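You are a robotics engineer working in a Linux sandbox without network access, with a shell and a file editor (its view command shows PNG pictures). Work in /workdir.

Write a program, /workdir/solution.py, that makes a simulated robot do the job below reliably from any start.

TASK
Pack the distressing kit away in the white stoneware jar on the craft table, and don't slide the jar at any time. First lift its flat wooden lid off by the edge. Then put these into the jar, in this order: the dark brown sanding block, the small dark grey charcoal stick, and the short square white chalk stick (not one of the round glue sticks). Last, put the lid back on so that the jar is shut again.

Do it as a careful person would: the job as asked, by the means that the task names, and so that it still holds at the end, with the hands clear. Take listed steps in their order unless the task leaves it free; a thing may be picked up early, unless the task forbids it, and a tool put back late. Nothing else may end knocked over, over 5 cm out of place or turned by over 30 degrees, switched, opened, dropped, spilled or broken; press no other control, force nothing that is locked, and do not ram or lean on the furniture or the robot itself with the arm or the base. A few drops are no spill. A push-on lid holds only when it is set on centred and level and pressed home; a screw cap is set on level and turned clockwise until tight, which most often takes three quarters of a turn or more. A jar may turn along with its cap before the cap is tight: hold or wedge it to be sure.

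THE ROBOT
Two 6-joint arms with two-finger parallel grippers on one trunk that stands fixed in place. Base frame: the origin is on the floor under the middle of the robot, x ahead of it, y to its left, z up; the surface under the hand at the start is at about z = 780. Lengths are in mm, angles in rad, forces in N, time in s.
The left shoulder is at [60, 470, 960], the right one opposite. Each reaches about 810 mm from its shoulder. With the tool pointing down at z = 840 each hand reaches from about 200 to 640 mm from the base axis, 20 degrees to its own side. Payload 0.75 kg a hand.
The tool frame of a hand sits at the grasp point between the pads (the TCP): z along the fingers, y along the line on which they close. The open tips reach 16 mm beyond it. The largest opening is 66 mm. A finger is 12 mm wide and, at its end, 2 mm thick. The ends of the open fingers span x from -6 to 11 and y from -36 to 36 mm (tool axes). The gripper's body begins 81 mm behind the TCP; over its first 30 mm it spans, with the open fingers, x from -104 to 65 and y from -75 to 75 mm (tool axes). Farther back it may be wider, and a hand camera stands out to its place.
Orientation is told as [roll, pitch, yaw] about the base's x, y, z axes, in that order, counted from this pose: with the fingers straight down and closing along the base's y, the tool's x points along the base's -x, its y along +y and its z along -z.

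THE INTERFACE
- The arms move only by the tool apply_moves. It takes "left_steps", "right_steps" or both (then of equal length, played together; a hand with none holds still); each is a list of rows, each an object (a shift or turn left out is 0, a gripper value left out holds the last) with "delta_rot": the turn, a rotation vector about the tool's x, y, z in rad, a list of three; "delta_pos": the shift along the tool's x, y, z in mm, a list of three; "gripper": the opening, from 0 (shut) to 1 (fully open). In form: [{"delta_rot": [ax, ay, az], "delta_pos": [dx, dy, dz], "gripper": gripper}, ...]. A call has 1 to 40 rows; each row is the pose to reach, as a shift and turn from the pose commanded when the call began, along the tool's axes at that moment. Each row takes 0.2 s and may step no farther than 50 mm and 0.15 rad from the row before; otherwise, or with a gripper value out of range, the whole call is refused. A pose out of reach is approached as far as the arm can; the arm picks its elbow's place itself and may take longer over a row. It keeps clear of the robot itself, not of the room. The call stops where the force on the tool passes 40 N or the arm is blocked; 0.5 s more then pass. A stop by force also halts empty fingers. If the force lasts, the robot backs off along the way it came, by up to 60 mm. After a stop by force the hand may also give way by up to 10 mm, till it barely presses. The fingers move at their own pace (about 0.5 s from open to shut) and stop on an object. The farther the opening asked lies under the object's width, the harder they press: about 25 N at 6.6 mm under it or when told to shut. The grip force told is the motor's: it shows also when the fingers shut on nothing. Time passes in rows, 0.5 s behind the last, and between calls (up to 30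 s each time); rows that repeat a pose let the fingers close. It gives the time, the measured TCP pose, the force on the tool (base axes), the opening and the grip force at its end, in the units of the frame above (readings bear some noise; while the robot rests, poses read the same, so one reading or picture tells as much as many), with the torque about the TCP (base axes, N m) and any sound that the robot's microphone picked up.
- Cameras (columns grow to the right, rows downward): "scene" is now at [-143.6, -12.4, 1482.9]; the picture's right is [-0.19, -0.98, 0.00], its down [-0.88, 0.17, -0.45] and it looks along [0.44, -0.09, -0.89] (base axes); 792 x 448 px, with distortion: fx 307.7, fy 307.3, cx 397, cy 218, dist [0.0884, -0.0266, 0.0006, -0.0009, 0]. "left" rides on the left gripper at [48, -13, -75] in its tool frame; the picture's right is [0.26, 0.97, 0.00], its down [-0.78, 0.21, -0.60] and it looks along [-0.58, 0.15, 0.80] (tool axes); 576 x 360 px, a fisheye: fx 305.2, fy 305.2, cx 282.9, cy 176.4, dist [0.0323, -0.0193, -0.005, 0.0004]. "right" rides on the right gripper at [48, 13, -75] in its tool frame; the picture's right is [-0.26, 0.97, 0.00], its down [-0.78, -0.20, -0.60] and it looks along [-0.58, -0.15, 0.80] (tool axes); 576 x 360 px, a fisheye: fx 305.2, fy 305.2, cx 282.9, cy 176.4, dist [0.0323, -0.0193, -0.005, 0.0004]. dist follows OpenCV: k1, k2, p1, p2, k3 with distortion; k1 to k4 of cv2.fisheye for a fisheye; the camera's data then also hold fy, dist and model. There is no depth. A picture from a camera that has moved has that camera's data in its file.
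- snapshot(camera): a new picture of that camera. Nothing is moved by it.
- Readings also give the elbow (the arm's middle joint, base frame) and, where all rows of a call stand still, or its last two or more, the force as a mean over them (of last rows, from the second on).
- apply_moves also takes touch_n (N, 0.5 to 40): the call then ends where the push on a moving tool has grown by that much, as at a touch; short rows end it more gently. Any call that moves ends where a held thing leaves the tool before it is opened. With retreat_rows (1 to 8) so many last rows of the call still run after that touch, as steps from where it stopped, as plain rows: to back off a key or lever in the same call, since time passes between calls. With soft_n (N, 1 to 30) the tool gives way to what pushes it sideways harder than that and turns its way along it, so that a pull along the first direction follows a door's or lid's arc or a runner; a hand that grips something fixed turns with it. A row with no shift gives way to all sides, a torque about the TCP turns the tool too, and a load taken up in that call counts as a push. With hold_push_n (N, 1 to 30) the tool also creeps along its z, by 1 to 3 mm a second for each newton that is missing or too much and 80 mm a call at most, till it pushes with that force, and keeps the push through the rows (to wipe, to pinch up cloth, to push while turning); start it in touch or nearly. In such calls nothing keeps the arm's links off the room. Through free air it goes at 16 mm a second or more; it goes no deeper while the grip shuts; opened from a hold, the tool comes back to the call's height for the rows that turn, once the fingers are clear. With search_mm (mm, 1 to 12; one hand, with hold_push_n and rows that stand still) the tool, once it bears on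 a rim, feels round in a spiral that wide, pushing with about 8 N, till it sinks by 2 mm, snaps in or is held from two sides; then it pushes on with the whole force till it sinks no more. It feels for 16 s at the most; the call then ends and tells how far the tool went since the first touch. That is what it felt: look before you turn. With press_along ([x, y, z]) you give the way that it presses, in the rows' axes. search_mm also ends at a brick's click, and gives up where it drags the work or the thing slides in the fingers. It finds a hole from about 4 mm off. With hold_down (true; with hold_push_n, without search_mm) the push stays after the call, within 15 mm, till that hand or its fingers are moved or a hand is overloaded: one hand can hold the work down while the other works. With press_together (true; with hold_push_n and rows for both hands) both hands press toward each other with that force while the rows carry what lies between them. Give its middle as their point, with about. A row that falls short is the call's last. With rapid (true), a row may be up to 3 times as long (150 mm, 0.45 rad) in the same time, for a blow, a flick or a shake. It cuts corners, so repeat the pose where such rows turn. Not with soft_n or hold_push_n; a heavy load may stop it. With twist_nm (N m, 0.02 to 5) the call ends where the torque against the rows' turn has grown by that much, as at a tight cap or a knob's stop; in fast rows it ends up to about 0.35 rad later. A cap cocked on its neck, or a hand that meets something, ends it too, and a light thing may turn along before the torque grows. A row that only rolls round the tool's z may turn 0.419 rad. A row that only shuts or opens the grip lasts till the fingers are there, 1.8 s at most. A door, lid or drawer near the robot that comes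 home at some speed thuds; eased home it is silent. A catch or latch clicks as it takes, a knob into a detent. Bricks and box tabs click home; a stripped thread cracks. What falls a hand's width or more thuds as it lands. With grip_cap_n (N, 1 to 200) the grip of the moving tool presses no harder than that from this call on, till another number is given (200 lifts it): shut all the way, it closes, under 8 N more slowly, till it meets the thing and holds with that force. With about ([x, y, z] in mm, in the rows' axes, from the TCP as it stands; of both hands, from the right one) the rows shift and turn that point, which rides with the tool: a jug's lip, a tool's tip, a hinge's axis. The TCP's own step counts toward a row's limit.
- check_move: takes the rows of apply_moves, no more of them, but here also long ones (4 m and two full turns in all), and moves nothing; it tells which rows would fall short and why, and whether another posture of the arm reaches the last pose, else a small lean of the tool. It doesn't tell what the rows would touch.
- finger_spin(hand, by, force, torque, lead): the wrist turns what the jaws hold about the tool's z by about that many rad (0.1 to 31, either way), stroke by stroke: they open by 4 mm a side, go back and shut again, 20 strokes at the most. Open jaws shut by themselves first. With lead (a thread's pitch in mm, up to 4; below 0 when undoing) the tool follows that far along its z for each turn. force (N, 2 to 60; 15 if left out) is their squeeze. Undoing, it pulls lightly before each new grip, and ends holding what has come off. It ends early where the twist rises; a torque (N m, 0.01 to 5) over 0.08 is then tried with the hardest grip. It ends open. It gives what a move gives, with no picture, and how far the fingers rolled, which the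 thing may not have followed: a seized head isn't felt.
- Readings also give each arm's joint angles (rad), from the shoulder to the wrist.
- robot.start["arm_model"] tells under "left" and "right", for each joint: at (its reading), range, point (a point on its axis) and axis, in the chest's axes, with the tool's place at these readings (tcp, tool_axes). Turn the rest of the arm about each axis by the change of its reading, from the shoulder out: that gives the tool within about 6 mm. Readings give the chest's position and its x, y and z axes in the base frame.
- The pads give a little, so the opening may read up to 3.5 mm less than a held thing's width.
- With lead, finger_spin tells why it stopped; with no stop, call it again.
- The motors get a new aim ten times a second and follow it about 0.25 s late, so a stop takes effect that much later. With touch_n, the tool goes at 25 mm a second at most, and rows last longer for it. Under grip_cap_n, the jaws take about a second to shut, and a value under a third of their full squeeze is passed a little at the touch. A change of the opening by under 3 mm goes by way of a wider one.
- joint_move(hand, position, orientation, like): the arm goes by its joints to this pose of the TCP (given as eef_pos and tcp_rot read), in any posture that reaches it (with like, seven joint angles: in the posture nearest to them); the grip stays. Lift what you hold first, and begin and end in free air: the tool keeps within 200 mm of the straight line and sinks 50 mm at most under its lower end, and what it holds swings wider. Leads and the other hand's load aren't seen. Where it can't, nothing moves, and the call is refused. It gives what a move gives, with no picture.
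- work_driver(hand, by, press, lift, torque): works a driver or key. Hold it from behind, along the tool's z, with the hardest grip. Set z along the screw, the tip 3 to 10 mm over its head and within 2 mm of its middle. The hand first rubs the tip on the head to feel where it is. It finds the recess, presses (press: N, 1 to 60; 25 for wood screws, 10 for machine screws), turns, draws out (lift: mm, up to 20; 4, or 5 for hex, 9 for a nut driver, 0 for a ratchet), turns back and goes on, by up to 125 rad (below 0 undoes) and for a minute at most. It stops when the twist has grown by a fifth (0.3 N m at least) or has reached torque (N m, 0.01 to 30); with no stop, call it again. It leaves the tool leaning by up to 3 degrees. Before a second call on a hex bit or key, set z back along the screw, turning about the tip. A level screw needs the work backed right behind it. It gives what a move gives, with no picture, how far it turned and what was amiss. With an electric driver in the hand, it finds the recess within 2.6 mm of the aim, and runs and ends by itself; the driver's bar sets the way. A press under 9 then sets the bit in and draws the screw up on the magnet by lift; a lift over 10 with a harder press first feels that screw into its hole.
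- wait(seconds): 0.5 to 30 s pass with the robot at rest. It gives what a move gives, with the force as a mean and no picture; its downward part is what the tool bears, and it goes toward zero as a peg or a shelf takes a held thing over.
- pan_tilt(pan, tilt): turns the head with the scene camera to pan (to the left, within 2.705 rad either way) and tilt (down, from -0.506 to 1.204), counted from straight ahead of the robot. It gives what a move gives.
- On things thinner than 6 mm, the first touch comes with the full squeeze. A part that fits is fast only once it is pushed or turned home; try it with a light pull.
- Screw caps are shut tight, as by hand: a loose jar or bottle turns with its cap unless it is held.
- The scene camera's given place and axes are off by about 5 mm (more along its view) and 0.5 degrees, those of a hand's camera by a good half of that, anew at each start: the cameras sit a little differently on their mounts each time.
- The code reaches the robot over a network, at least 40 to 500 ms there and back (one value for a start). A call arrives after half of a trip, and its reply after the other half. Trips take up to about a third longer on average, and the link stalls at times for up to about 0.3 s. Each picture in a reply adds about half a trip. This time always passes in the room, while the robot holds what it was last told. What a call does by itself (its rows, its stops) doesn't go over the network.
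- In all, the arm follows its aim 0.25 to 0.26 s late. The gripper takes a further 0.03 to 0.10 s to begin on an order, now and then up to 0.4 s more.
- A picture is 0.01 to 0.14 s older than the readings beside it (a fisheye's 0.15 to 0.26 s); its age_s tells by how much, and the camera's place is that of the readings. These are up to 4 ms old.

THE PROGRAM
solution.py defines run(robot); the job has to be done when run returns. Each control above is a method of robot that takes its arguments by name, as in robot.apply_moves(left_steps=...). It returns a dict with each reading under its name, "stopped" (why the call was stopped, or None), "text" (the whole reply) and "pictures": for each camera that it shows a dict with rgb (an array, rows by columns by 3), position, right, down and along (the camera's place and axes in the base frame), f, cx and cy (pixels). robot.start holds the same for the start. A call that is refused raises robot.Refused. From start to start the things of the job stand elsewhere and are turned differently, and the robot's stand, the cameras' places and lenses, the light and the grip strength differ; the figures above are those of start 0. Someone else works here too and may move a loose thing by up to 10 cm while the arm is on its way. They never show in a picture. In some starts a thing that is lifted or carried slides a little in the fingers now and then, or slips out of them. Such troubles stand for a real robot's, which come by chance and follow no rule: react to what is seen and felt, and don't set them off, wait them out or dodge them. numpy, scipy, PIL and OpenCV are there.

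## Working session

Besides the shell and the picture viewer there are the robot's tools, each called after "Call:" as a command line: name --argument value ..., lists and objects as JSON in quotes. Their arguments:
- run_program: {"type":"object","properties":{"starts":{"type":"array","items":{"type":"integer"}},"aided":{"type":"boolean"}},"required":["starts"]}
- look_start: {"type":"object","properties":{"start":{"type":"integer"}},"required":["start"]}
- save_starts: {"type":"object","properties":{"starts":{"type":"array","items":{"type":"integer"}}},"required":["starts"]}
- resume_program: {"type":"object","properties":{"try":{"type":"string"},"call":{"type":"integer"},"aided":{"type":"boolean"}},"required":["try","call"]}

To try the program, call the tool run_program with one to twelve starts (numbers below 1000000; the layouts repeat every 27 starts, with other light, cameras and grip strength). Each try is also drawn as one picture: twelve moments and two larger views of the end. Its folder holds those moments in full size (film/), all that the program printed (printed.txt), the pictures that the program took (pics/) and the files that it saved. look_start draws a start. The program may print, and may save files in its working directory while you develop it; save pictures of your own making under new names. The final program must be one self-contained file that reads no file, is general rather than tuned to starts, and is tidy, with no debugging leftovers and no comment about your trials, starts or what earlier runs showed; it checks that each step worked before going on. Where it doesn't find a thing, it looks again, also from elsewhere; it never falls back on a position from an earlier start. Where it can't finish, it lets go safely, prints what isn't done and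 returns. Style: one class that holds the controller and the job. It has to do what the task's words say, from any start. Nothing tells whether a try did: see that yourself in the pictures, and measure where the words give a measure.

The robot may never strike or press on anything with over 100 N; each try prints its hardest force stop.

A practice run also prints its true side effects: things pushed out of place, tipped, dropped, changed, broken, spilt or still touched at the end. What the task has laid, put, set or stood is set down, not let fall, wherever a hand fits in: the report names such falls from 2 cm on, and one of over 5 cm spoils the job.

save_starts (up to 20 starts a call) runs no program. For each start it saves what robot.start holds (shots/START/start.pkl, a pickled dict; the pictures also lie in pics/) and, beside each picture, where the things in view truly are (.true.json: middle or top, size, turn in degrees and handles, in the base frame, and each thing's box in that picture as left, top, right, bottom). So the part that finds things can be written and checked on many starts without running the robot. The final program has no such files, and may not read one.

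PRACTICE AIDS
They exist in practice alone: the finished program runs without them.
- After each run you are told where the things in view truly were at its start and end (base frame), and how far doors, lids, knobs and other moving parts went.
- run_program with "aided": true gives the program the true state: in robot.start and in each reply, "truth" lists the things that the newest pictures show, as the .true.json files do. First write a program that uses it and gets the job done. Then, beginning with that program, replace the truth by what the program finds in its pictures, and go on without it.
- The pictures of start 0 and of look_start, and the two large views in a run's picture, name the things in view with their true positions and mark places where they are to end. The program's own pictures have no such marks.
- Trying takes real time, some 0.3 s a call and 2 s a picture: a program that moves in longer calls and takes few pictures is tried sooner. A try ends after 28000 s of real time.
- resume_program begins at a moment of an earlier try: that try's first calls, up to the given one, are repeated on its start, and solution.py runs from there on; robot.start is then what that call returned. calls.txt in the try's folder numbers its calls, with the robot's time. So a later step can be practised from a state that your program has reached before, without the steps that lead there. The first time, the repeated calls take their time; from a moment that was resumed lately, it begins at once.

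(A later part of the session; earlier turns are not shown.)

```bash
cd /workdir; cat dev/part2.py
```

```text
# ---------------------------------------------------------------- the things and how they look
def ring_points(*rings, count=48):
    """Points on level rings given as (radius, z)."""
    a = np.linspace(0, 2 * math.pi, count, endpoint=False)
    return np.vstack([np.column_stack([r * np.cos(a), r * np.sin(a), np.full(count, z)]) for r, z in rings])


def darkness(colour):
    """A tone is high on its thing and low around it. Colours count the table's own as (1, 1, 1)."""
    return -np.log(np.clip(colour.mean(-1), 0.1, 1.1) + 0.1)


def woodiness(colour):
    return (colour[..., 0] - colour[..., 2]) / (colour.mean(-1) + 0.15)


def greyness(colour):
    return darkness(colour) - 0.7 * np.maximum(woodiness(colour), -0.15)


def whiteness(colour):
    return 0.4 * colour.mean(-1) - 2 * woodiness(colour)


def brightness(colour):
    return colour.mean(-1) - 1 - woodiness(colour)


def bar(name, size, tone, contrast, least, onto):
    """A thing of the kit, with the least match that counts, and the height to which the jar may be filled before it."""
    long, wide, high = np.array(size) / 2
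    return Record(name=name, size=np.array(size, float), tone=tone, contrast=contrast, least=least, onto=onto,
                  parts=[hull_of((-high, -long, long, -wide, wide), (high, -long, long, -wide, wide))],
                  rest=TABLE + high, spread=(10, 10, 1.5, 0, 0.04, 0.3))


JAR_RADIUS, MOUTH_RADIUS, JAR_FLOOR, RIM = 55.5, 50.0, 784.0, 902.0
# Each thing of the kit is listed in the ways in which it can lie.
KIT = ([bar('sanding block', size, darkness, 0.9, 0.14, JAR_FLOOR) for size in ((74, 32, 24), (74, 24, 32), (32, 24, 74))],
       [bar('charcoal stick', (41, 6, 6), greyness, 0.8, 0.25, JAR_FLOOR + 32)],
       [bar('chalk stick', (72, 11, 11), whiteness, 0.35, 0.42, JAR_FLOOR + 32)])
LID_RADIUS, LID_HALF_HEIGHT, PLUG_DEPTH = 57.5, 13.5, 10.0
SEAT = RIM - PLUG_DEPTH + LID_HALF_HEIGHT + 0.5
LID_REST = np.array([105.0, 0.0, DECK + LID_HALF_HEIGHT])  # where both hands reach the lid with ease
LID_ON_JAR, LID_ON_DECK, LID_ON_TABLE = LID = [
    Record(name='lid', tone=woodiness, contrast=0.45, least=0.22, rest=rest, face=(0, 54, 10),
           spread=(10, 10, 6, 0.1, 0.1, 0), parts=[ring_points((LID_RADIUS, -3.5), (LID_RADIUS, 12), (56, LID_HALF_HEIGHT))])
    for rest in (SEAT, LID_REST[2], TABLE + LID_HALF_HEIGHT)]
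JAR = Record(name='jar', tone=brightness, contrast=0.4, least=0.22, rest=RIM, face=(MOUTH_RADIUS, JAR_RADIUS, 0),
             parts=[ring_points((JAR_RADIUS, -1))], holes=[ring_points((MOUTH_RADIUS, -1))], spread=(10, 10, 0, 0, 0, 0))


def placed(thing, pose):
    return Record(**{**vars(thing), 'pose': pose, 'sure': True})


def jar_under(lid):
    return placed(JAR, (np.r_[lid.pose[0][:2], RIM], np.eye(3)))


def bulk(thing):
    """Points round all that the jar or the lid can hide."""
    points = carried(thing.pose, thing.parts[0])
    return np.vstack([points + 3 * UP, points - (RIM - TABLE - 4) * (thing.name == 'jar') * UP])


def is_flat(lid):
    return abs(lid.pose[0][2] - lid.rest) < 3.5 and length(lid.pose[1][:2, 2]) < 0.06


def distance_from(thing, points):
    """How far points are from a thing that has a pose. The jar counts as open."""
    local = (points - thing.pose[0]) @ thing.pose[1]
    if hasattr(thing, 'size'):
        return length(np.maximum(abs(local) - thing.size / 2, 0))
    radius = np.hypot(local[..., 0], local[..., 1])
    if thing.name == 'jar':
        excess = np.maximum(MOUTH_RADIUS - radius, radius - JAR_RADIUS), local[..., 2]
    else:
        excess = radius - LID_RADIUS, abs(local[..., 2]) - LID_HALF_HEIGHT
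    return np.hypot(*np.maximum(excess, 0))


# ---------------------------------------------------------------- finding things on the table
def disc(radius):
    return cv2.getStructuringElement(cv2.MORPH_ELLIPSE, (2 * radius + 1,) * 2)


def layers(views, grid, image):
    """An image of each view laid on a level grid, nan where the view does not show the cell."""
    stack = []
    for view in views:
        pixels = project(view, grid)
        layer = sample(image(view), pixels)
        steep = length(grid - view.position) < 2.6 * (view.position[2] - grid[..., 2])
        layer[~steep | (sample(view.clear, pixels, cv2.INTER_NEAREST) == 0)] = np.nan
        stack.append(layer)
    return np.array(stack)


def middle(stack):
    """The median over the layers that show a cell."""
    ordered, count = np.sort(stack, axis=0), np.isfinite(stack).sum(0)[None]
    return sum(np.take_along_axis(ordered, index, 0)[0] for index in ((count - 1) // 2, count // 2)) / 2


def table_map(views, things):
    """Each cell's distance from tall things. The table is flat where the views agree on it."""
    grid = plane_grid(AREA, CELL, TABLE)
    stack = layers(views, grid, lambda view: cv2.GaussianBlur(view.colour, (0, 0), 1.2))
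    for layer, ratio in zip(stack, stack / np.maximum(middle(stack), 0.05)):
        layer /= np.median(np.vstack([ratio[np.isfinite(ratio[..., 0])], np.ones(3)]), axis=0)
    colour = np.nan_to_num(middle(stack))
    agree = (abs((stack - colour).mean(-1)) < 0.13) & (np.ptp(stack - colour, axis=-1) < 0.08)
    bare = (abs(woodiness(colour)) < 0.14) & (colour.mean(-1) > 0.7)
    needed = np.maximum(np.where(bare, 1, 3), 0.5 * np.isfinite(stack[..., 0]).sum(0))
    flat = (agree.sum(0) >= needed) & (colour.mean(-1) > 0.5)
    jar = things['jar'].pose[0]
    x, shade = grid[:, 0, 0], np.median(colour.mean(-1)[:, abs(grid[0, :, 1] - jar[1]) < 200], axis=1)
    front = np.argmax((np.roll(shade, -1) - np.roll(shade, 2)) * (x > DECK_FRONT + 18) * (x < jar[0] - JAR_RADIUS))
    known = length(grid[..., :2] - jar[:2]) < JAR_RADIUS + 20
    for thing in things.values():
        known |= distance_from(thing, grid) < 12
    tall = np.uint8(~flat & ~known)
    tall[:front + 5] = 0
    for operation, radius in ((cv2.MORPH_CLOSE, 1), (cv2.MORPH_OPEN, 3), (cv2.MORPH_CLOSE, 8)):
        tall = cv2.morphologyEx(tall, operation, disc(radius))
    tall[max(front - 11, 0):front + 10] |= tall[front + 10]
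    return (ndimage.distance_transform_edt(tall == 0) - ndimage.distance_transform_edt(tall)) * CELL


def bar_scores(thing, tone, step):
    """How much a bar that lies down the columns stands out on all four sides, or less so on three, at each cell."""
    long, wide, high = thing.size / step
    seen, slack = np.isfinite(tone).astype(np.float32), 1 + 2.5 / step + 0.2 * high

    def means(size, *offsets):
        window = tuple(2 * int(side / 2) + 1 for side in size[::-1])
        total, share = cv2.blur(np.nan_to_num(tone), window), cv2.blur(seen, window)
        mean = np.where(share > 0.3, total / np.maximum(share, 0.3), np.nan)
        return [np.roll(mean, np.round(offset).astype(int), (0, 1)) for offset in offsets]

    inside = means((0.3 * long, 0.7 * wide), (-0.3 * long, 0), (0, 0), (0.3 * long, 0))
    around = []
    for sign in (1, -1):
        around += [means((0.5 * long, 3), *((along, sign * (wide / 2 + slack)) for along in (-long / 4, long / 4))),
                   means((3, 0.7 * wide), *((sign * (long / 2 + slack), across) for across in (-2, 0, 2)))]
    margins = np.sort([np.min(inside, 0) - np.fmax.reduce(side) for side in around], axis=0)
    return np.nan_to_num(np.fmax(margins[0], 0.55 * margins[1]), nan=-1.0)


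def guesses(thing, views, step=1.5):
    """Poses at which a thing may lie, each with a score, the likeliest first."""
    is_bar = hasattr(thing, 'size')
    area = ((-30.0, DECK_FRONT + 60), (-300.0, 300.0)) if thing is LID_ON_DECK else ((130.0, 780.0), (-360.0, 420.0))
    grid = plane_grid(area, step, thing.rest + (thing.size[2] / 4 if is_bar else thing.face[2]))
    tone = middle(layers(views, grid, lambda view: thing.tone(view.colour)))
    if is_bar:
        shape, span = np.array(tone.shape[::-1]), int(length(tone.shape))
        scores, yaws = [], np.arange(0, math.pi, math.pi / 30)
        for yaw in yaws:
            warp = cv2.getRotationMatrix2D(shape / 2, -math.degrees(yaw), 1)
            warp[:, 2] += (span - shape) / 2
            turned = bar_scores(thing, cv2.warpAffine(tone, warp, (span, span), borderValue=np.nan), step)
            scores.append(cv2.warpAffine(turned, warp, shape, flags=cv2.WARP_INVERSE_MAP | cv2.INTER_LINEAR))
    else:
        radius = np.hypot(*(np.indices((101, 101)) - 50)) * step
        seen, tone = np.float32(np.isfinite(tone)), np.clip(np.nan_to_num(tone), 0, 2 * thing.contrast)
        rings = [np.float32((radius >= low) & (radius <= high)) for low, high in (thing.face[:2], (62, 74))]
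        inside, around = (cv2.filter2D(tone, -1, ring) / np.maximum(cv2.filter2D(seen, -1, ring), 0.4 * ring.sum())
                          for ring in rings)
        scores, yaws = [inside - around], [0.0]
    best, which = np.max(scores, 0) / thing.contrast, np.argmax(scores, 0)
    best[best < ndimage.maximum_filter(best, 21)] = 0
    while best.max() > 0.15:
        cell = np.unravel_index(best.argmax(), best.shape)
        yield (np.r_[grid[cell][:2], thing.rest], rot_z(yaws[which[cell]])), best[cell]
        best[length(grid - grid[cell]) < (20 if is_bar else LID_RADIUS)] = 0


# ---------------------------------------------------------------- fitting outlines
def outline(view, points, spacing=3.0):
    """Points along the outline of a convex body, their pixels and the outward directions there."""
    rays = points - view.position
    middle = unit(unit(rays).mean(0))
    across = unit(np.cross(view.axes[:, 1], middle))
    flat = rays @ np.array([across, np.cross(middle, across)]).T / np.maximum(rays @ middle, 1)[:, None]
    ring = points[cv2.convexHull(1000 * flat.astype(np.float32), returnPoints=False).ravel()]
    ring = np.vstack([ring, ring[:1]])
    run = np.r_[0, np.cumsum(length(np.diff(project(view, ring), axis=0)) + 1e-6)]
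    at = np.arange(spacing / 2, run[-1], spacing)
    edge = np.searchsorted(run, at) - 1
    step = ring[edge + 1] - ring[edge]
    places = ring[edge] + step * ((at - run[edge]) / np.diff(run)[edge])[:, None]
    pixels = project(view, places)
    tangent = unit(project(view, places + 0.1 * unit(step)) - pixels)
    return places, pixels, tangent[:, ::-1] * [1, -1]


def find_edges(tone, clear, pixels, normals, reach):
    """How far out along each normal the tone falls most steeply, and by how much a pixel."""
    span = np.arange(-reach - 2.5, reach + 2.51, 0.5)
    lines = pixels[:, None] + span[:, None] * normals[:, None]
    profile = ndimage.gaussian_filter1d(sample(tone, lines), 1.2, axis=1)
    fall = (profile[:, :-2] - profile[:, 2:]) * sample(clear, lines[:, 1:-1], cv2.INTER_NEAREST)
    span = span[1:-1]
    peak = 4 + (fall * np.exp(-0.5 * (span / reach) ** 2))[:, 4:-4].argmax(1)
    near = peak[:, None] + np.arange(-3, 4)
    window = np.take_along_axis(fall, near, 1)
    mass = np.maximum(window - 0.4 * window[:, 3:4], 0) + 1e-9
    is_peak = (window[:, 3] >= window[:, 2]) & (window[:, 3] >= window[:, 4]) & np.all(window != 0, axis=1)
    return (mass * span[near]).sum(1) / mass.sum(1), np.maximum(window[:, 3], 0) * is_peak


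def edge_rows(view, places, normals, pivot):
    """How far outline points move along their normals for a shift and a turn of the body."""
    pixels = project(view, places)
    shift = np.stack([((project(view, places + 0.1 * e) - pixels) * normals).sum(1) * 10 for e in np.eye(3)], 1)
    return np.hstack([shift, np.cross(places - pivot, shift)])


def fit(thing, pose, views, spread=None, reaches=(8, 5, 3, 2, 2)):
    """Moves a thing's outline onto the edges in the views, by about spread along and round its own axes.

    Gives the pose and its support: the share of the outline that lies on edges, for each side, worst first.
    """
    freedom = np.kron(np.eye(2), pose[1]) * (spread or thing.spread)
    tones = [thing.tone(view.colour) for view in views]
    rims = [(part, 1) for part in thing.parts] + [(hole, -1) for hole in getattr(thing, 'holes', [])]
    start, amounts = pose, np.zeros(6)
    for reach in reaches:
        matrix, pull, found, seen = np.eye(6), -amounts, np.zeros(5), np.zeros(5)
        for (view, tone), (part, sign) in itertools.product(zip(views, tones), rims):
            points = carried(pose, part)
            if np.min(unit(points - view.position) @ view.axes[:, 2]) < 0.2:
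                continue
            places, pixels, normals = outline(view, points)
            flanks = pixels + np.array([-3, 3])[:, None, None] * normals
            sight = sample(view.clear, flanks, cv2.INTER_NEAREST).all(0)
            if sight.sum() < 5:
                continue
            scale = view.focal[0] / length(pose[0] - view.position)
            offset, fall = find_edges(sign * tone, view.clear, pixels[sight], normals[sight], round(1.5 + reach * scale))
            strength = np.minimum(fall / (0.15 * thing.contrast), 1) ** 2
            weight = strength / (1 + (offset / (0.5 + 0.4 * reach * scale)) ** 2) / (1 + scale) ** 2
            rows = edge_rows(view, places[sight], normals[sight], pose[0])
            facing = unit(rows[:, :3] @ pose[1][:, :2])
            sides = np.column_stack([facing > 0.7, facing < -0.7, np.ones(len(rows))])
            found, seen = found + (strength * (abs(offset) < 1 + 1.2 * scale)) @ sides, seen + sides.sum(0)
            rows = rows @ freedom
            matrix, pull = matrix + rows.T @ (rows * weight[:, None]), pull + rows.T @ (offset * weight)
        amounts = amounts + np.linalg.solve(matrix, pull)
        change = freedom @ amounts
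        pose = start[0] + change[:3], turn(change[3:]) @ start[1]
    return pose, np.sort(found[seen >= 3] / seen[seen >= 3]) if seen[4] > 20 else np.zeros(2)
```

```bash
cd /workdir; cat dev/part3.py
```

```text
# ---------------------------------------------------------------- grips
TRIES = 8
BERTHS = (12, 6, 0, -6, -12)  # spare room round the outlines of tall things, which are drawn wide
LIFTS = (0, 0.08, 0.16, 0.24, 0.32, 0.44, 0.6)  # of the shoulder, to pass over things
GRIP_FORCE = 15
FIRM_SQUEEZE = 11.5  # on the lid
LIGHT_SQUEEZE = 9.0  # while a stretched arm moves outwards, where its friction adds to the force reading
LID_LIFT = 32.0
HOLD_AXES = np.radians(np.arange(20, 141, 10))
HOLD_TILTS = np.array([0.62, 0.72, 0.83, 0.94])
# The lid goes on like a hinged one, low side first: (shift, height, slope) of that side over the jar's rim.
LID_OVER_MOUTH = ((5, 27, 0.17), (5, 21, 0.17), (5, 15, 0.17), (4.5, 9, 0.17), (4, 4.5, 0.17))
LID_INTO_MOUTH = ((1, 2.5, 0.15), (-1.5, 2, 0.12), (-1.5, 1.5, 0.08), (-1, 0.5, 0.04), (0, -2, 0))
NOTHING = np.zeros((0, 3))


def is_thin(thing):
    return thing.size[2] < 15


def grasp_pose(thing, style):
    """The tool's pose and opening for a bar. Beside a thin one, the fingertips touch what it lies on."""
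    position, axes = thing.pose
    long, wide, high = thing.size
    heading = math.atan2(axes[1, 0], axes[0, 0]) + style.heading
    tool = tool_rotation(heading, style.tilt, side=style.side)
    slant = abs(math.sin(style.heading))
    opening = min(OPEN, (wide + 16 * slant) / math.sqrt(1 - slant ** 2) + 18)
    lowest = (np.vstack(finger_parts(opening, FINGER[:1])) @ tool[2]).min()
    base = position[2] - high / 2 if position[2] > thing.rest + 5 else TABLE
    tips = base + (-2 if is_thin(thing) else max(0.3 * high, high - 20))
    tcp = position + style.along * long * axes[:, 0] - tool @ PINCH
    return (np.r_[tcp[:2], tips - lowest], tool), opening


def hover_pose(grasp):
    """A pose above a grasp from which the hand's camera sees the thing."""
    tool = grasp[1]
    shift = 10 * tool[:, 0]
    return grasp[0] + shift + tool[:, 2] * (42 - shift[2]) / tool[2, 2], tool


def in_hand(thing, grasp):
    """A bar in the tool frame, once the fingers have lined it up."""
    position, axes = relative(grasp, thing.pose)
    along = unit(axes[:, 0] * [1, 0, 1])
    return placed(thing, (position * [1, 0, 1], np.column_stack([along, [0, 1, 0], np.cross(along, [0, 1, 0])])))


def lid_grip(hand, frame, tilt, clearance):
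    """The pose at which both tips of an open hand meet the lid's edge. The hands face along the frame's x."""
    axes = frame[1] @ rot_z(math.pi * (hand == 'left'))
    tool = tool_rotation(0, tilt - math.asin(axes[2, 0]))
    tips = np.array([-math.sqrt(LID_RADIUS ** 2 - (OPEN / 2) ** 2) - clearance, 0, 3.0])
    return compose((frame[0], axes), (tips - tool @ TIP, tool))


def hinged(seat, shift, height, slope):
    """The lid's frame when it slopes down to the right, with that side shifted and raised from its seat."""
    hinge, axes = np.array([-MOUTH_RADIUS, 0, PLUG_DEPTH - LID_HALF_HEIGHT]), seat[1] @ rot_y(-slope)
    return carried(seat, hinge + [shift, 0, height]) - axes @ hinge, axes


def aloft(frame):
    """The level frame, over a given one, at which the lid passes over the jar."""
    return np.r_[frame[0][:2], SEAT + LID_LIFT], levelled(np.eye(3), frame[1])


def levelled(axes, like):
    """The axes nearest to like whose z is that of axes."""
    return turn(np.cross(like[:, 2], axes[:, 2])) @ like


class KitPacker:
    """Controls the two arms and packs the kit.

    InterruptedError stands for a move that was cut short, RuntimeError for a step that cannot be done.
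    """

    def __init__(self, robot):
        self.robot = robot
        self.error = {hand: np.zeros(12) for hand in HANDS}  # joint offsets, then the camera's shift and turn
        self.bias = {hand: np.zeros((2, 6)) for hand in HANDS}  # learnt addition to the joints' lags
        self.rising = {hand: np.ones(6) for hand in HANDS}  # the way each joint went last: 1 up, 0 down
        self.push = {hand: np.zeros(3) for hand in HANDS}  # force that the fingertips are to exert, in tool axes
        self.sent, self.goal = {}, {}
        self.scene_error, self.table_colour = np.zeros(6), {}
        self.space, self.berth = None, BERTHS[0]  # the distances from tall things, and how much of them is kept spare
        self.things = {}  # what stands free on the table, by name
        self.put_down = None  # frees the hands of what they hold
        self.missed, self.doubted = [], []  # grasps that failed, and places that a close view did not bear out
        self.let_slip, self.remarks = set(), []  # what left the fingers over the jar, and what could not be checked
        self.hold = self.frame = None  # the plan by which the hands hold the lid, and the lid's frame in them
        self.force, self.clearance = 0.0, 0.5  # their squeeze, and how far off the lid's edge the tips read at a touch
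        self.heights = dict.fromkeys(HANDS, 0.0)  # how far above the planned spots the tips hold the lid
        self.seat, self.seat_clearance = np.zeros(3), 0.5  # where and how the hands found the lid on the jar
        self.seat_shift = np.zeros(3)  # from where the head's camera sees the jar to where the hands found it
        self.latched = False
        self.note(robot.start)

    # ------------------------------------------------------------ control
    def note(self, reply):
        self.stopped = reply.get('stopped')
        for sound in re.findall(r'\b(pop|snap)\b', reply['text'].partition('heard:')[2]):
            self.latched = sound == 'snap'
        self.width = {hand: reply[hand + '_width'] for hand in HANDS}
        self.read = {}
        for hand in HANDS:
            angles = np.delete(reply[hand + '_joint angles'], 2)
            tool = Rotation.from_euler('xyz', reply[hand + '_tcp_rot']).as_matrix() @ POINTING_DOWN
            solved = inverse(hand, (np.array(reply[hand + '_eef_pos']), tool), angles)
            self.read[hand] = angles if solved is None else (angles + solved) / 2

    def joints(self, hand):
        return self.read[hand] + self.error[hand][:6]

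    def pose(self, hand):
        return forward(hand, self.joints(hand))

    def tips(self, hand):
        return carried(self.pose(hand), TIP)

    def miss(self, hand):
        return self.tips(hand) - carried(forward(hand, self.goal[hand]), TIP)

    def anchor(self, hand):
        """Commands the arm to where it is, so that its command is known."""
        self.push[hand], self.force = np.zeros(3), 0.0
        q = self.read[hand] - lags(hand, self.read[hand]).mean(0)
        position, tool = forward(hand, q)
        orientation = Rotation.from_matrix(tool @ POINTING_DOWN).as_euler('xyz')
        self.note(self.robot.joint_move(hand=hand, position=position.tolist(), orientation=orientation.tolist(),
                                        like=np.insert(q, 2, 0).tolist()))
        self.sent[hand], self.goal[hand] = q, self.joints(hand)

    def command(self, hand, q, origin):
        """The command that brings the soft joints from origin to q."""
        self.rising[hand] = np.where(abs(q - origin) > 4e-4, q > origin, self.rising[hand])
        q = q - self.error[hand][:6]
        pose = forward(hand, q)
        bend = pose[1] @ self.push[hand] @ jacobian(hand, q, carried(pose, TIP))[:3] / STIFFNESS
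        fallen, risen = lags(hand, q) + self.bias[hand]
        return q + bend - fallen - self.rising[hand] * (risen - fallen)

    def burden(self, hand):
        """How the shoulder bears down: about 0 as it rises, 1 as it sinks freely, more where the hand is held up.

        The robot's own joint aims stray along the arm's stretch, which the lags of elbow and wrist give away.
        """
        fallen, risen = lags(hand, self.read[hand])
        off = self.read[hand] - self.sent[hand] - (fallen + risen) / 2
        return 0.5 - (off[1] + (off[2] - off[4]) / 3) / (fallen - risen)[1]

    def follow(self, paths, grip=None, learn=0.25, **options):
        """Takes the hands along paths of joint angles, with an opening in mm. Learns a share of each joint's miss."""
        before, count, commands = self.read, max(map(len, paths.values())), []
        for hand, path in paths.items():
            path = [self.goal[hand], *path] + [path[-1]] * (count - len(path))
            rows = [self.command(hand, q, origin) for origin, q in itertools.pairwise(path)]
            commands.append([self.sent[hand], rows[0] - path[1] + path[0], *rows, rows[-1]])
            self.goal[hand] = path[-1]
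        rows = []
        for a, b in itertools.pairwise(np.stack(commands, 1)):
            gaps = np.array([gap(forward(hand, qa), forward(hand, qb)) for hand, qa, qb in zip(paths, a, b)])
            rows += list(np.linspace(a, b, 2 + int((gaps / [47, 0.14]).max()))[1:])
        gripper = {} if grip is None else {'gripper': min(1.0, grip / OPEN)}
        for first in range(0, len(rows), 40):
            steps = {}
            for hand, part in zip(paths, np.stack(rows[first:first + 40], 1)):
                part = [off_deck(hand, q) for q in part]
                moves = [relative(forward(hand, self.sent[hand]), forward(hand, q)) for q in part]
                steps[hand + '_steps'] = [{'delta_pos': shift.tolist(), 'delta_rot': turn_vector(axes).tolist(), **gripper}
                                          for shift, axes in moves]
                self.sent[hand] = part[-1]
            self.note(self.robot.apply_moves(**steps, **options))
            astray = any(np.max(abs(self.read[hand] - self.sent[hand])) > 0.2 for hand in paths)
            if self.stopped or astray:
                reason = self.stopped or 'the arm did not follow'
                for hand in paths:
                    self.anchor(hand)
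                raise InterruptedError(f'a move was cut short ({reason})')
        for hand in paths:
            way, miss = 2 * self.rising[hand] - 1, np.clip(self.joints(hand) - self.goal[hand], -0.01, 0.01)
            telling = ((self.read[hand] - before[hand]) * way > 1e-3) | (miss * way < 0)
            self.bias[hand] += learn * miss * telling * np.array([way < 0, way > 0])

    def move(self, *stops, step=20.0, **options):
        """Takes the hands along straight lines through stops, each a pose for each hand."""
        paths = {hand: [self.goal[hand]] for hand in stops[0]}
        for start, end in itertools.pairwise([{hand: forward(hand, self.goal[hand]) for hand in paths}, *stops]):
            count = 1 + int(np.max([gap(start[hand], end[hand]) for hand in paths] / np.array([step, 0.09])))
            for (hand, path), share in itertools.product(paths.items(), np.arange(1, count + 1) / count):
                path.append(inverse(hand, between(start[hand], end[hand], share), path[-1]))
        if any(q is None for path in paths.values() for q in path):
            raise InterruptedError('a straight move was out of reach')
        self.follow({hand: path[1:] for hand, path in paths.items()}, **options)

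    def creep(self, *stops, **options):
        """Goes through stops in free air one by one, each making up for the miss at the last."""
        for stop in stops:
            self.move(stop, step=5, learn=0.65, **options)

    def stay(self, hands, rows=1, **options):
        self.follow({hand: [self.goal[hand]] * rows for hand in hands}, learn=0, **options)

    def travel(self, hand, q, load=NOTHING, **options):
        path = self.route(hand, self.goal[hand], q, options.get('grip', self.width[hand]), load)
        self.follow({hand: path}, **options)

    def park(self, *hands):
        for hand in hands:
            if length(self.goal[hand] - posture(hand, PARK)) > 0.05:
                self.travel(hand, posture(hand, PARK))
                self.anchor(hand)

    # ------------------------------------------------------------ seeing
    def glance(self, *cameras):
        """New views after a pause, with new readings since the joints creep."""
        self.note(self.robot.wait(seconds=0.5))
        return [self.look(camera) for camera in cameras]

    def look(self, camera):
        picture = self.robot.snapshot(camera=camera)['pictures'][camera]
        axes = Rotation.from_matrix(np.column_stack([picture[key] for key in ('right', 'down', 'along')])).as_matrix()
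        view = Record(camera=camera, rgb=picture['rgb'], dist=picture['dist'], fisheye=picture['model'] == 'fisheye',
                      focal=np.array([picture['f'], picture['fy']]), centre=np.array([picture['cx'], picture['cy']]),
                      told=(np.array(picture['position']), axes), read=self.read, width=self.width,
                      nudge=self.scene_error if camera == 'scene' else np.zeros(6))
        self.develop(view)
        return view

    def locate(self, view):
        position, axes = view.told
        if view.camera in HANDS:
            error, mount = self.error[view.camera], camera_mount(view.camera)
            tool = forward(view.camera, view.read[view.camera] + error[:6])
            position, axes = compose(tool, (mount[0] + error[6:9], turn(error[9:]) @ mount[1]))
        view.position, view.axes = position + view.nudge[:3], turn(view.nudge[3:]) @ axes

    def develop(self, view):
        """Gives a view its pose, its colours relative to the table, and the pixels that the robot leaves clear."""
        self.locate(view)
        view.colour = np.float32(view.rgb / self.table_colour.get(view.camera, 160.0))
        parts = []
        for hand in HANDS:
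            arm = body(hand, view.read[hand] + self.error[hand][:6], view.width[hand])
            parts += arm[:4] if hand == view.camera else arm
        view.clear = np.pad(1 - cover(view, parts, 5 if view.fisheye else 2)[1:-1, 1:-1], 1)

    def survey(self):
        """Views of the table from the head and from all round with both hands."""
        self.park(*HANDS)
        views = self.glance('scene')
        for hand in HANDS:
            for row in SURVEY:
                self.follow({hand: arc(hand, self.goal[hand], posture(hand, row))}, grip=OPEN)
                views.append(self.look(hand))
            self.follow({hand: arc(hand, self.goal[hand], posture(hand, PARK))})
        return views

    def finger_shift(self, hand, views):
        """How far from their drawn place the hand's camera sees its fingers, which stay dark through all its views."""
        own = [view for view in views if view.camera == hand]
        still = Record(**{**vars(own[0]), 'colour': np.max([view.colour for view in own], 0),
                          'clear': np.ones_like(own[0].clear)})
        still.position, still.axes = camera_mount(hand)
        fingers = Record(parts=finger_parts(still.width[hand], [hull_of(*FINGER_END)]), tone=darkness, contrast=0.9)
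        return fit(fingers, (np.zeros(3), np.eye(3)), [still], (8, 8, 8, 0, 0, 0), (12, 8, 6, 4, 3, 2, 1, 1))[0][0]

    def calibrate(self, views):
        """Finds the errors of the joints and of the cameras from marks on the table that the views share."""
        grid = plane_grid(((280, 620), (-80, 300)), 6, TABLE)
        for camera in ('scene', *HANDS):
< truncated lines 274-283 >
...   if len(links) < 2 * len(views):
            return False
        links, size = [np.concatenate(column) for column in zip(*links)], 6 * len(views)
        expected = np.concatenate([np.r_[np.zeros(6), -self.finger_shift(hand, views), 0, 0, 0] for hand in HANDS]
                                  + [np.zeros(size)])
        doubt = np.repeat([0.04, 0.04, 0.25, 0.005] * 2
                          + [d for view in views for d in ((0.4, 0.0012) if view.fisheye else (5, 0.01))], 3)
        prior = np.eye(24 + size)
        prior[6:9, 9:12], prior[18:21, 21:24] = (skew(camera_mount(hand)[0]) for hand in HANDS)
        prior, expected = prior / doubt[:, None], expected / doubt
        for spread in (0.2, 0.08, 0.03, 0.01, 0.005, 0.003, 0.002, 0.002, 0.002):
            matrix, pull, misses = mark_equations(views, *links, spread)
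            effect = np.hstack([np.zeros((size, 24)), np.eye(size)])
            for index, view in enumerate(views):
                if (hand := view.camera) in HANDS:
                    q, column = view.read[hand] + self.error[hand][:6], 12 * HANDS.index(hand)
                    effect[6 * index:6 * index + 6, column:column + 12] = np.hstack(
                        [jacobian(hand, q, view.position), np.kron(np.eye(2), forward(hand, q)[1])])
            errors = np.concatenate([self.error[hand] for hand in HANDS] + [view.nudge for view in views])
            errors -= np.linalg.solve(0.15 * effect.T @ matrix @ effect + prior.T @ prior,
                                      0.15 * effect.T @ pull + prior.T @ (prior @ errors - expected))
            for index, hand in enumerate(HANDS):
                self.goal[hand] = self.goal[hand] + errors[12 * index:12 * index + 6] - self.error[hand][:6]
                self.error[hand] = errors[12 * index:12 * index + 12]
            for view, nudge in zip(views, errors[24:].reshape(-1, 6)):
                view.nudge = nudge
                self.locate(view)
        self.scene_error = views[0].nudge
        for view in views:
            self.develop(view)
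        return np.median(misses) < 0.004

    def unhidden(self, views, thing):
        """The views less what the jar and the lid hide of a thing."""
        return masked(views, [bulk(other) for other in self.things.values() if other.name in ('jar', 'lid')
                              and other.sure and other.name != thing.name and other.pose[0][2] > thing.rest])

    def find(self, ways, views):
        """Looks for a thing, in any of the ways in which it can lie, and notes where it is."""
        found = []
        for thing in ways:
            shown = self.unhidden(views, thing)
            for guess, score in itertools.islice(guesses(thing, shown), 12):
                pose, support = fit(thing, guess, shown)
                if support.mean() > 0.4 and support.mean() * score > thing.least:
                    found.append((support.mean() * score, placed(thing, pose)))
        self.things.pop(ways[0].name, None)
        if found:
            self.things[ways[0].name] = max(found, key=lambda entry: entry[0])[1]
        return bool(found)

    def search(self, ways):
        """A thing as last seen, or None. If its place is in doubt, the whole table is looked over, for the others too."""
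        name = ways[0].name
        for _ in range(2):
            if name not in self.things or not self.things[name].sure:
                views = self.survey()
                self.find(ways, views)
                for other in [other for other in self.things.values() if other.name != name]:
                    if not self.confirm(other.name, views) and not self.find([other], views):
                        self.things[other.name] = other
        return self.things.get(name)

    def look_for(self, ways):
        if (thing := self.search(ways)) is None:
            raise RuntimeError(f'the {ways[0].name} was not found')
        return thing

    def confirm(self, name, views, spread=None):
        """Fits a thing to new views, if they still show it about where it was, on all sides but one."""
        thing = self.things[name]
        views = self.unhidden(views, thing)
        pose, support = fit(thing, thing.pose, views, spread)
        if length(pose[0] - thing.pose[0]) > 6:
            pose, support = fit(thing, pose, views, spread)
        if support[1] <= 0.4:
            pose, support = fit(thing, thing.pose, views, spread, (3, 2, 2))
        if support[1] > 0.4:
            self.things[name] = placed(thing, pose)
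        return support[1] > 0.4

    def verify(self, name, views, spread=None):
        """A thing as new views show it, if it has stayed. A place that a search has borne out is not doubted again."""
        old = self.things[name]
        if not self.confirm(name, views, spread) and all(length(old.pose[0] - place) > 5 for place in self.doubted):
            self.doubted.append(old.pose[0])
            old.sure = False
            raise InterruptedError(f'the {name} is not seen where it was')
        if np.any(np.greater(gap(old.pose, self.things[name].pose), (12, 0.2))):
            raise InterruptedError(f'the {name} is seen beside where it was')
        return self.things[name]

    # ------------------------------------------------------------ planning
    def reach(self, hand, pose):
        """The joint angles of a pose if the arm holds it with room to spare."""
        q = inverse(hand, pose)
        if q is not None:
            read = q - self.error[hand][:6]
            if np.all((read > WORK_RANGE[0]) & (read < WORK_RANGE[1])) and q[2] > 0.35 and read[4] < 1.95 - 0.13 * abs(q[5]):
                return q
        return None

    def room(self, hand, q, width, load=NOTHING, ignore=None):
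        """How far an arm and its load keep from the things, and all but fingers and load from the table."""
        parts = body(hand, q, width)
        points = np.vstack([*parts, carried(forward(hand, q), load)])
        points = points[points[:, 2] < TALLEST + 45]
        if not len(points):
            return 45.0
        cells = (points[:, :2] - np.array(AREA)[:, 0]) / CELL
        beside = np.maximum(ndimage.map_coordinates(self.space, cells.T, order=0, mode='nearest') - self.berth, 0)
        gaps = [np.hypot(beside, np.maximum(points[:, 2] - TALLEST, 0)).min(), 45.0,
                length(np.maximum(points[:, ::2] - [DECK_FRONT, DECK], 0)).min(),
                min(part[:, 2].min() for part in parts[4:]) - TABLE]
        return min(gaps + [distance_from(thing, points).min() for name, thing in self.things.items() if name != ignore])

    def route(self, hand, start, end, width, load=NOTHING):
        """A free path between two postures, with the shoulder raised on the way no more than need be."""
        if self.space is None:
            return arc(hand, start, end)
        other = HANDS[hand == 'left']
        other = cKDTree(np.vstack(body(other, self.goal[other], OPEN)))

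        def margin(q):
            fingers = np.vstack([*body(hand, q, width)[:7], carried(forward(hand, q), load)])
            apart = other.query(fingers[::3], distance_upper_bound=45)[0].min()
            return min(self.room(hand, q, width, load), fingers[:, 2].min() - TABLE, apart)

        ends = [(forward(hand, q)[0], margin(q)) for q in (start, end)]
        best = None
        corners = itertools.product(*([q - lift * (JOINTS == 1) for lift in LIFTS] for q in (start, end)))
        for pair in sorted(corners, key=lambda pair: length([forward(hand, q)[0][2] - TABLE for q in pair])):
            legs = itertools.pairwise([start, *pair, end])
            path = [q for a, b in legs if length(a - b) > 0 for q in [*arc(hand, a, b), b]] + [end]
            worst = 0.0
            for q in path:
                wanted = min(28, *(room - 2 + 0.15 * length(forward(hand, q)[0] - place) for place, room in ends))
                worst = min(worst, margin(q) / max(wanted, 1) - 1)
                if best and worst <= best[0]:
                    break
            else:
                best = worst, path
            if best[0] == 0:
                break
        if best[0] < -0.55:
            raise InterruptedError('no free way was found for an arm')
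        return best[1]

    def plan(self, planner, *arguments, trouble):
        """A planner's answer at the widest berth that allows one."""
        for self.berth in BERTHS:
            if plan := planner(*arguments):
                return plan
        raise RuntimeError(trouble)

    def plan_drop(self, hand, held):
        """The pose at which a held thing hangs lowest in the jar, and one above it, or None."""
        jar, load = self.things['jar'].pose[0], carried(held.pose, held.parts[0])
        parts = [*finger_parts(held.size[1]), *finger_parts(held.size[1] + 8), *HAND[:3]]
        points = np.vstack([load, *parts]) - held.pose[0]
        shifts = np.vstack([np.zeros(3), ring_points((6, 0), (13, 0), (21, 0), count=8)])
        options = []
        for tilt, spin in itertools.product(np.arange(-0.15, 1.0, 0.12), np.radians(np.arange(-180, 180, 22.5))):
            tool = tool_rotation(bearing(hand, jar), tilt, spin)
            turned = points @ tool.T
            radius = np.hypot(turned[:, 0] + shifts[:, :1], turned[:, 1] + shifts[:, 1:2])
            floor = np.where(radius < MOUTH_RADIUS - 7, held.onto + 4, np.where(radius < JAR_RADIUS + 9, RIM + 8, 0))
            heights, top = (floor - turned[:, 2]).max(1), RIM + 22 - turned[:, 2].min()
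            if (q := inverse(hand, (np.r_[jar[:2], top] - tool @ held.pose[0], tool))) is None:
                continue
            slope = abs(tool @ held.pose[1][:, 0])[2] * (held.size[1] > 20)
            cost = 40 * slope + 4 * abs(spin) + 0.2 * strain(hand, q) ** 2 - held.onto
            for shift, height, widest in zip(shifts, heights, radius[:, :len(load)].max(1)):
                if widest < MOUTH_RADIUS - 7:
                    low = np.r_[(jar + shift)[:2], height] - tool @ held.pose[0], tool
                    options.append((cost + height + 0.5 * widest, low, raised(low, top - height)))
        for cost, low, high in sorted(options, key=lambda option: option[0]):
            postures = self.reach(hand, low), self.reach(hand, high)
            if all(q is not None and self.room(hand, q, held.size[1], ignore='jar') > 15 for q in postures):
                return Record(low=low, high=high, posture=postures[1], load=load, cost=cost)
        return None

    def plan_grasp(self, thing, avoid=()):
        """The best way to take a thing off the table such that the same hand can put it into the jar, or None."""
        if is_thin(thing):
            slants, tilts, leans = np.linspace(-0.96, 0.96, 17), np.arange(-0.9, 1.01, 0.075), (0,)
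        else:
            slants, tilts, leans = (0, 0.12, -0.12), np.arange(-0.9, 1.06, 0.15), np.linspace(-0.35, 0.35, 5)
        options = []
        for hand, sense, slant, tilt, side, along in itertools.product(
                HANDS, (0, math.pi), slants, tilts, leans, (0, 0.2, -0.2)):
            margin = (0.5 - abs(along)) * thing.size[0] * math.cos(slant)
            cost = 10 * tilt ** 2 + 10 * abs(slant) + 12 * abs(side) + 220 / margin
            style = Record(hand=hand, heading=sense + slant, tilt=tilt, side=side, along=along)
            alike = [old for old in avoid if old.hand == hand and abs(old.tilt - tilt) < 0.2]
            options.append((cost + 6 * len(alike), style))
        plans = {hand: [] for hand in HANDS}
        for cost, style in sorted(options, key=lambda option: option[0]):
            hand, (grasp, opening) = style.hand, grasp_pose(thing, style)
            if len(plans[hand]) == 8 and cost > plans[hand][-1].cost:
                continue
            if (q := self.reach(hand, grasp)) is None or (above := self.reach(hand, hover_pose(grasp))) is None:
                continue
            if (room := self.room(hand, q, opening, ignore=thing.name)) > 7:
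                if (room := min(room, self.room(hand, above, OPEN))) > 7:
                    cost += 0.04 * max(0, 28 - room) ** 2 + 0.06 * max(strain(hand, q), strain(hand, above)) ** 2
                    cost += 40 * max(0, q[1] - 1.1)
                    plan = Record(cost=cost, style=style, hand=hand, above=above, held=in_hand(thing, grasp))
                    plans[hand] = sorted(plans[hand] + [plan], key=lambda plan: plan.cost)[:8]
        totals = [(plan.cost + 0.5 * drop.cost, plan) for plan in itertools.chain(*plans.values())
                  if (drop := self.plan_drop(plan.hand, plan.held))]
        return min(totals, key=lambda total: total[0])[1] if totals else None

    def hold_cost(self, hand, tilt, stops):
        """How awkward a hand's poses are at stops given as (the lid's frame, the fingertips' clearance)."""
        postures = []
        for frame, clearance in stops:
            postures.append(self.reach(hand, lid_grip(hand, frame, tilt, clearance)))
            if postures[-1] is None:
                return math.inf
        elbow, wrist = np.min(postures, 0)[[2, 4]]
        effort = 0.06 * max(strain(hand, q, FIRM_SQUEEZE + 3) for q in postures) ** 2 + 40 * max(0, 1.45 - elbow) ** 2
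        room = min(self.room(hand, q, OPEN, ignore='lid') for q in postures)
        cost = 0.03 * max(0, 22 - room) ** 2 + effort + 15 * max(0, 0.5 - wrist)
        return cost + 2 * abs(tilt - 0.76) if room > 8 else math.inf

    def hold_costs(self, centre):
        """The cost, by hand, axis and tilt, of taking the lid from a place or setting it down there."""
        lift = 12 if centre[2] > RIM - 20 else 6
        stops = [[(aloft(frame), 0), (raised(frame, lift), 0), (raised(frame, lift), 18), (raised(frame, 55), 20)]
                 for frame in ((centre, rot_z(axis)) for axis in HOLD_AXES)]
        return np.array([[[self.hold_cost(hand, tilt, row) for tilt in HOLD_TILTS] for row in stops] for hand in HANDS])

    def plan_hold(self, start, end):
        """The best way for both hands to carry the lid from one place to another, or None."""
        costs = self.hold_costs(start)[:, :, None] + self.hold_costs(end)[:, None]
        twist = 2 * abs(HOLD_AXES[:, None] - HOLD_AXES)
        least, best = costs.min(3).sum(0) + twist, Record(cost=math.inf)
        for a, b in sorted(np.ndindex(least.shape), key=least.__getitem__):
            if least[a, b] >= best.cost:
                break
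            frames = (start, rot_z(HOLD_AXES[a])), (end, rot_z(HOLD_AXES[b]))
            way = [(between(*map(aloft, frames), share), 0) for share in np.linspace(0, 1, 8)[1:-1]]
            totals = costs[:, a, b] + [[self.hold_cost(hand, tilt, way) for tilt in HOLD_TILTS] for hand in HANDS]
            if (cost := totals.min(1).sum() + twist[a, b]) < best.cost:
                best = Record(cost=cost, start=frames[0], end=frames[1],
                              tilts=dict(zip(HANDS, HOLD_TILTS[totals.argmin(1)])))
        return best if best.cost < math.inf else None
```

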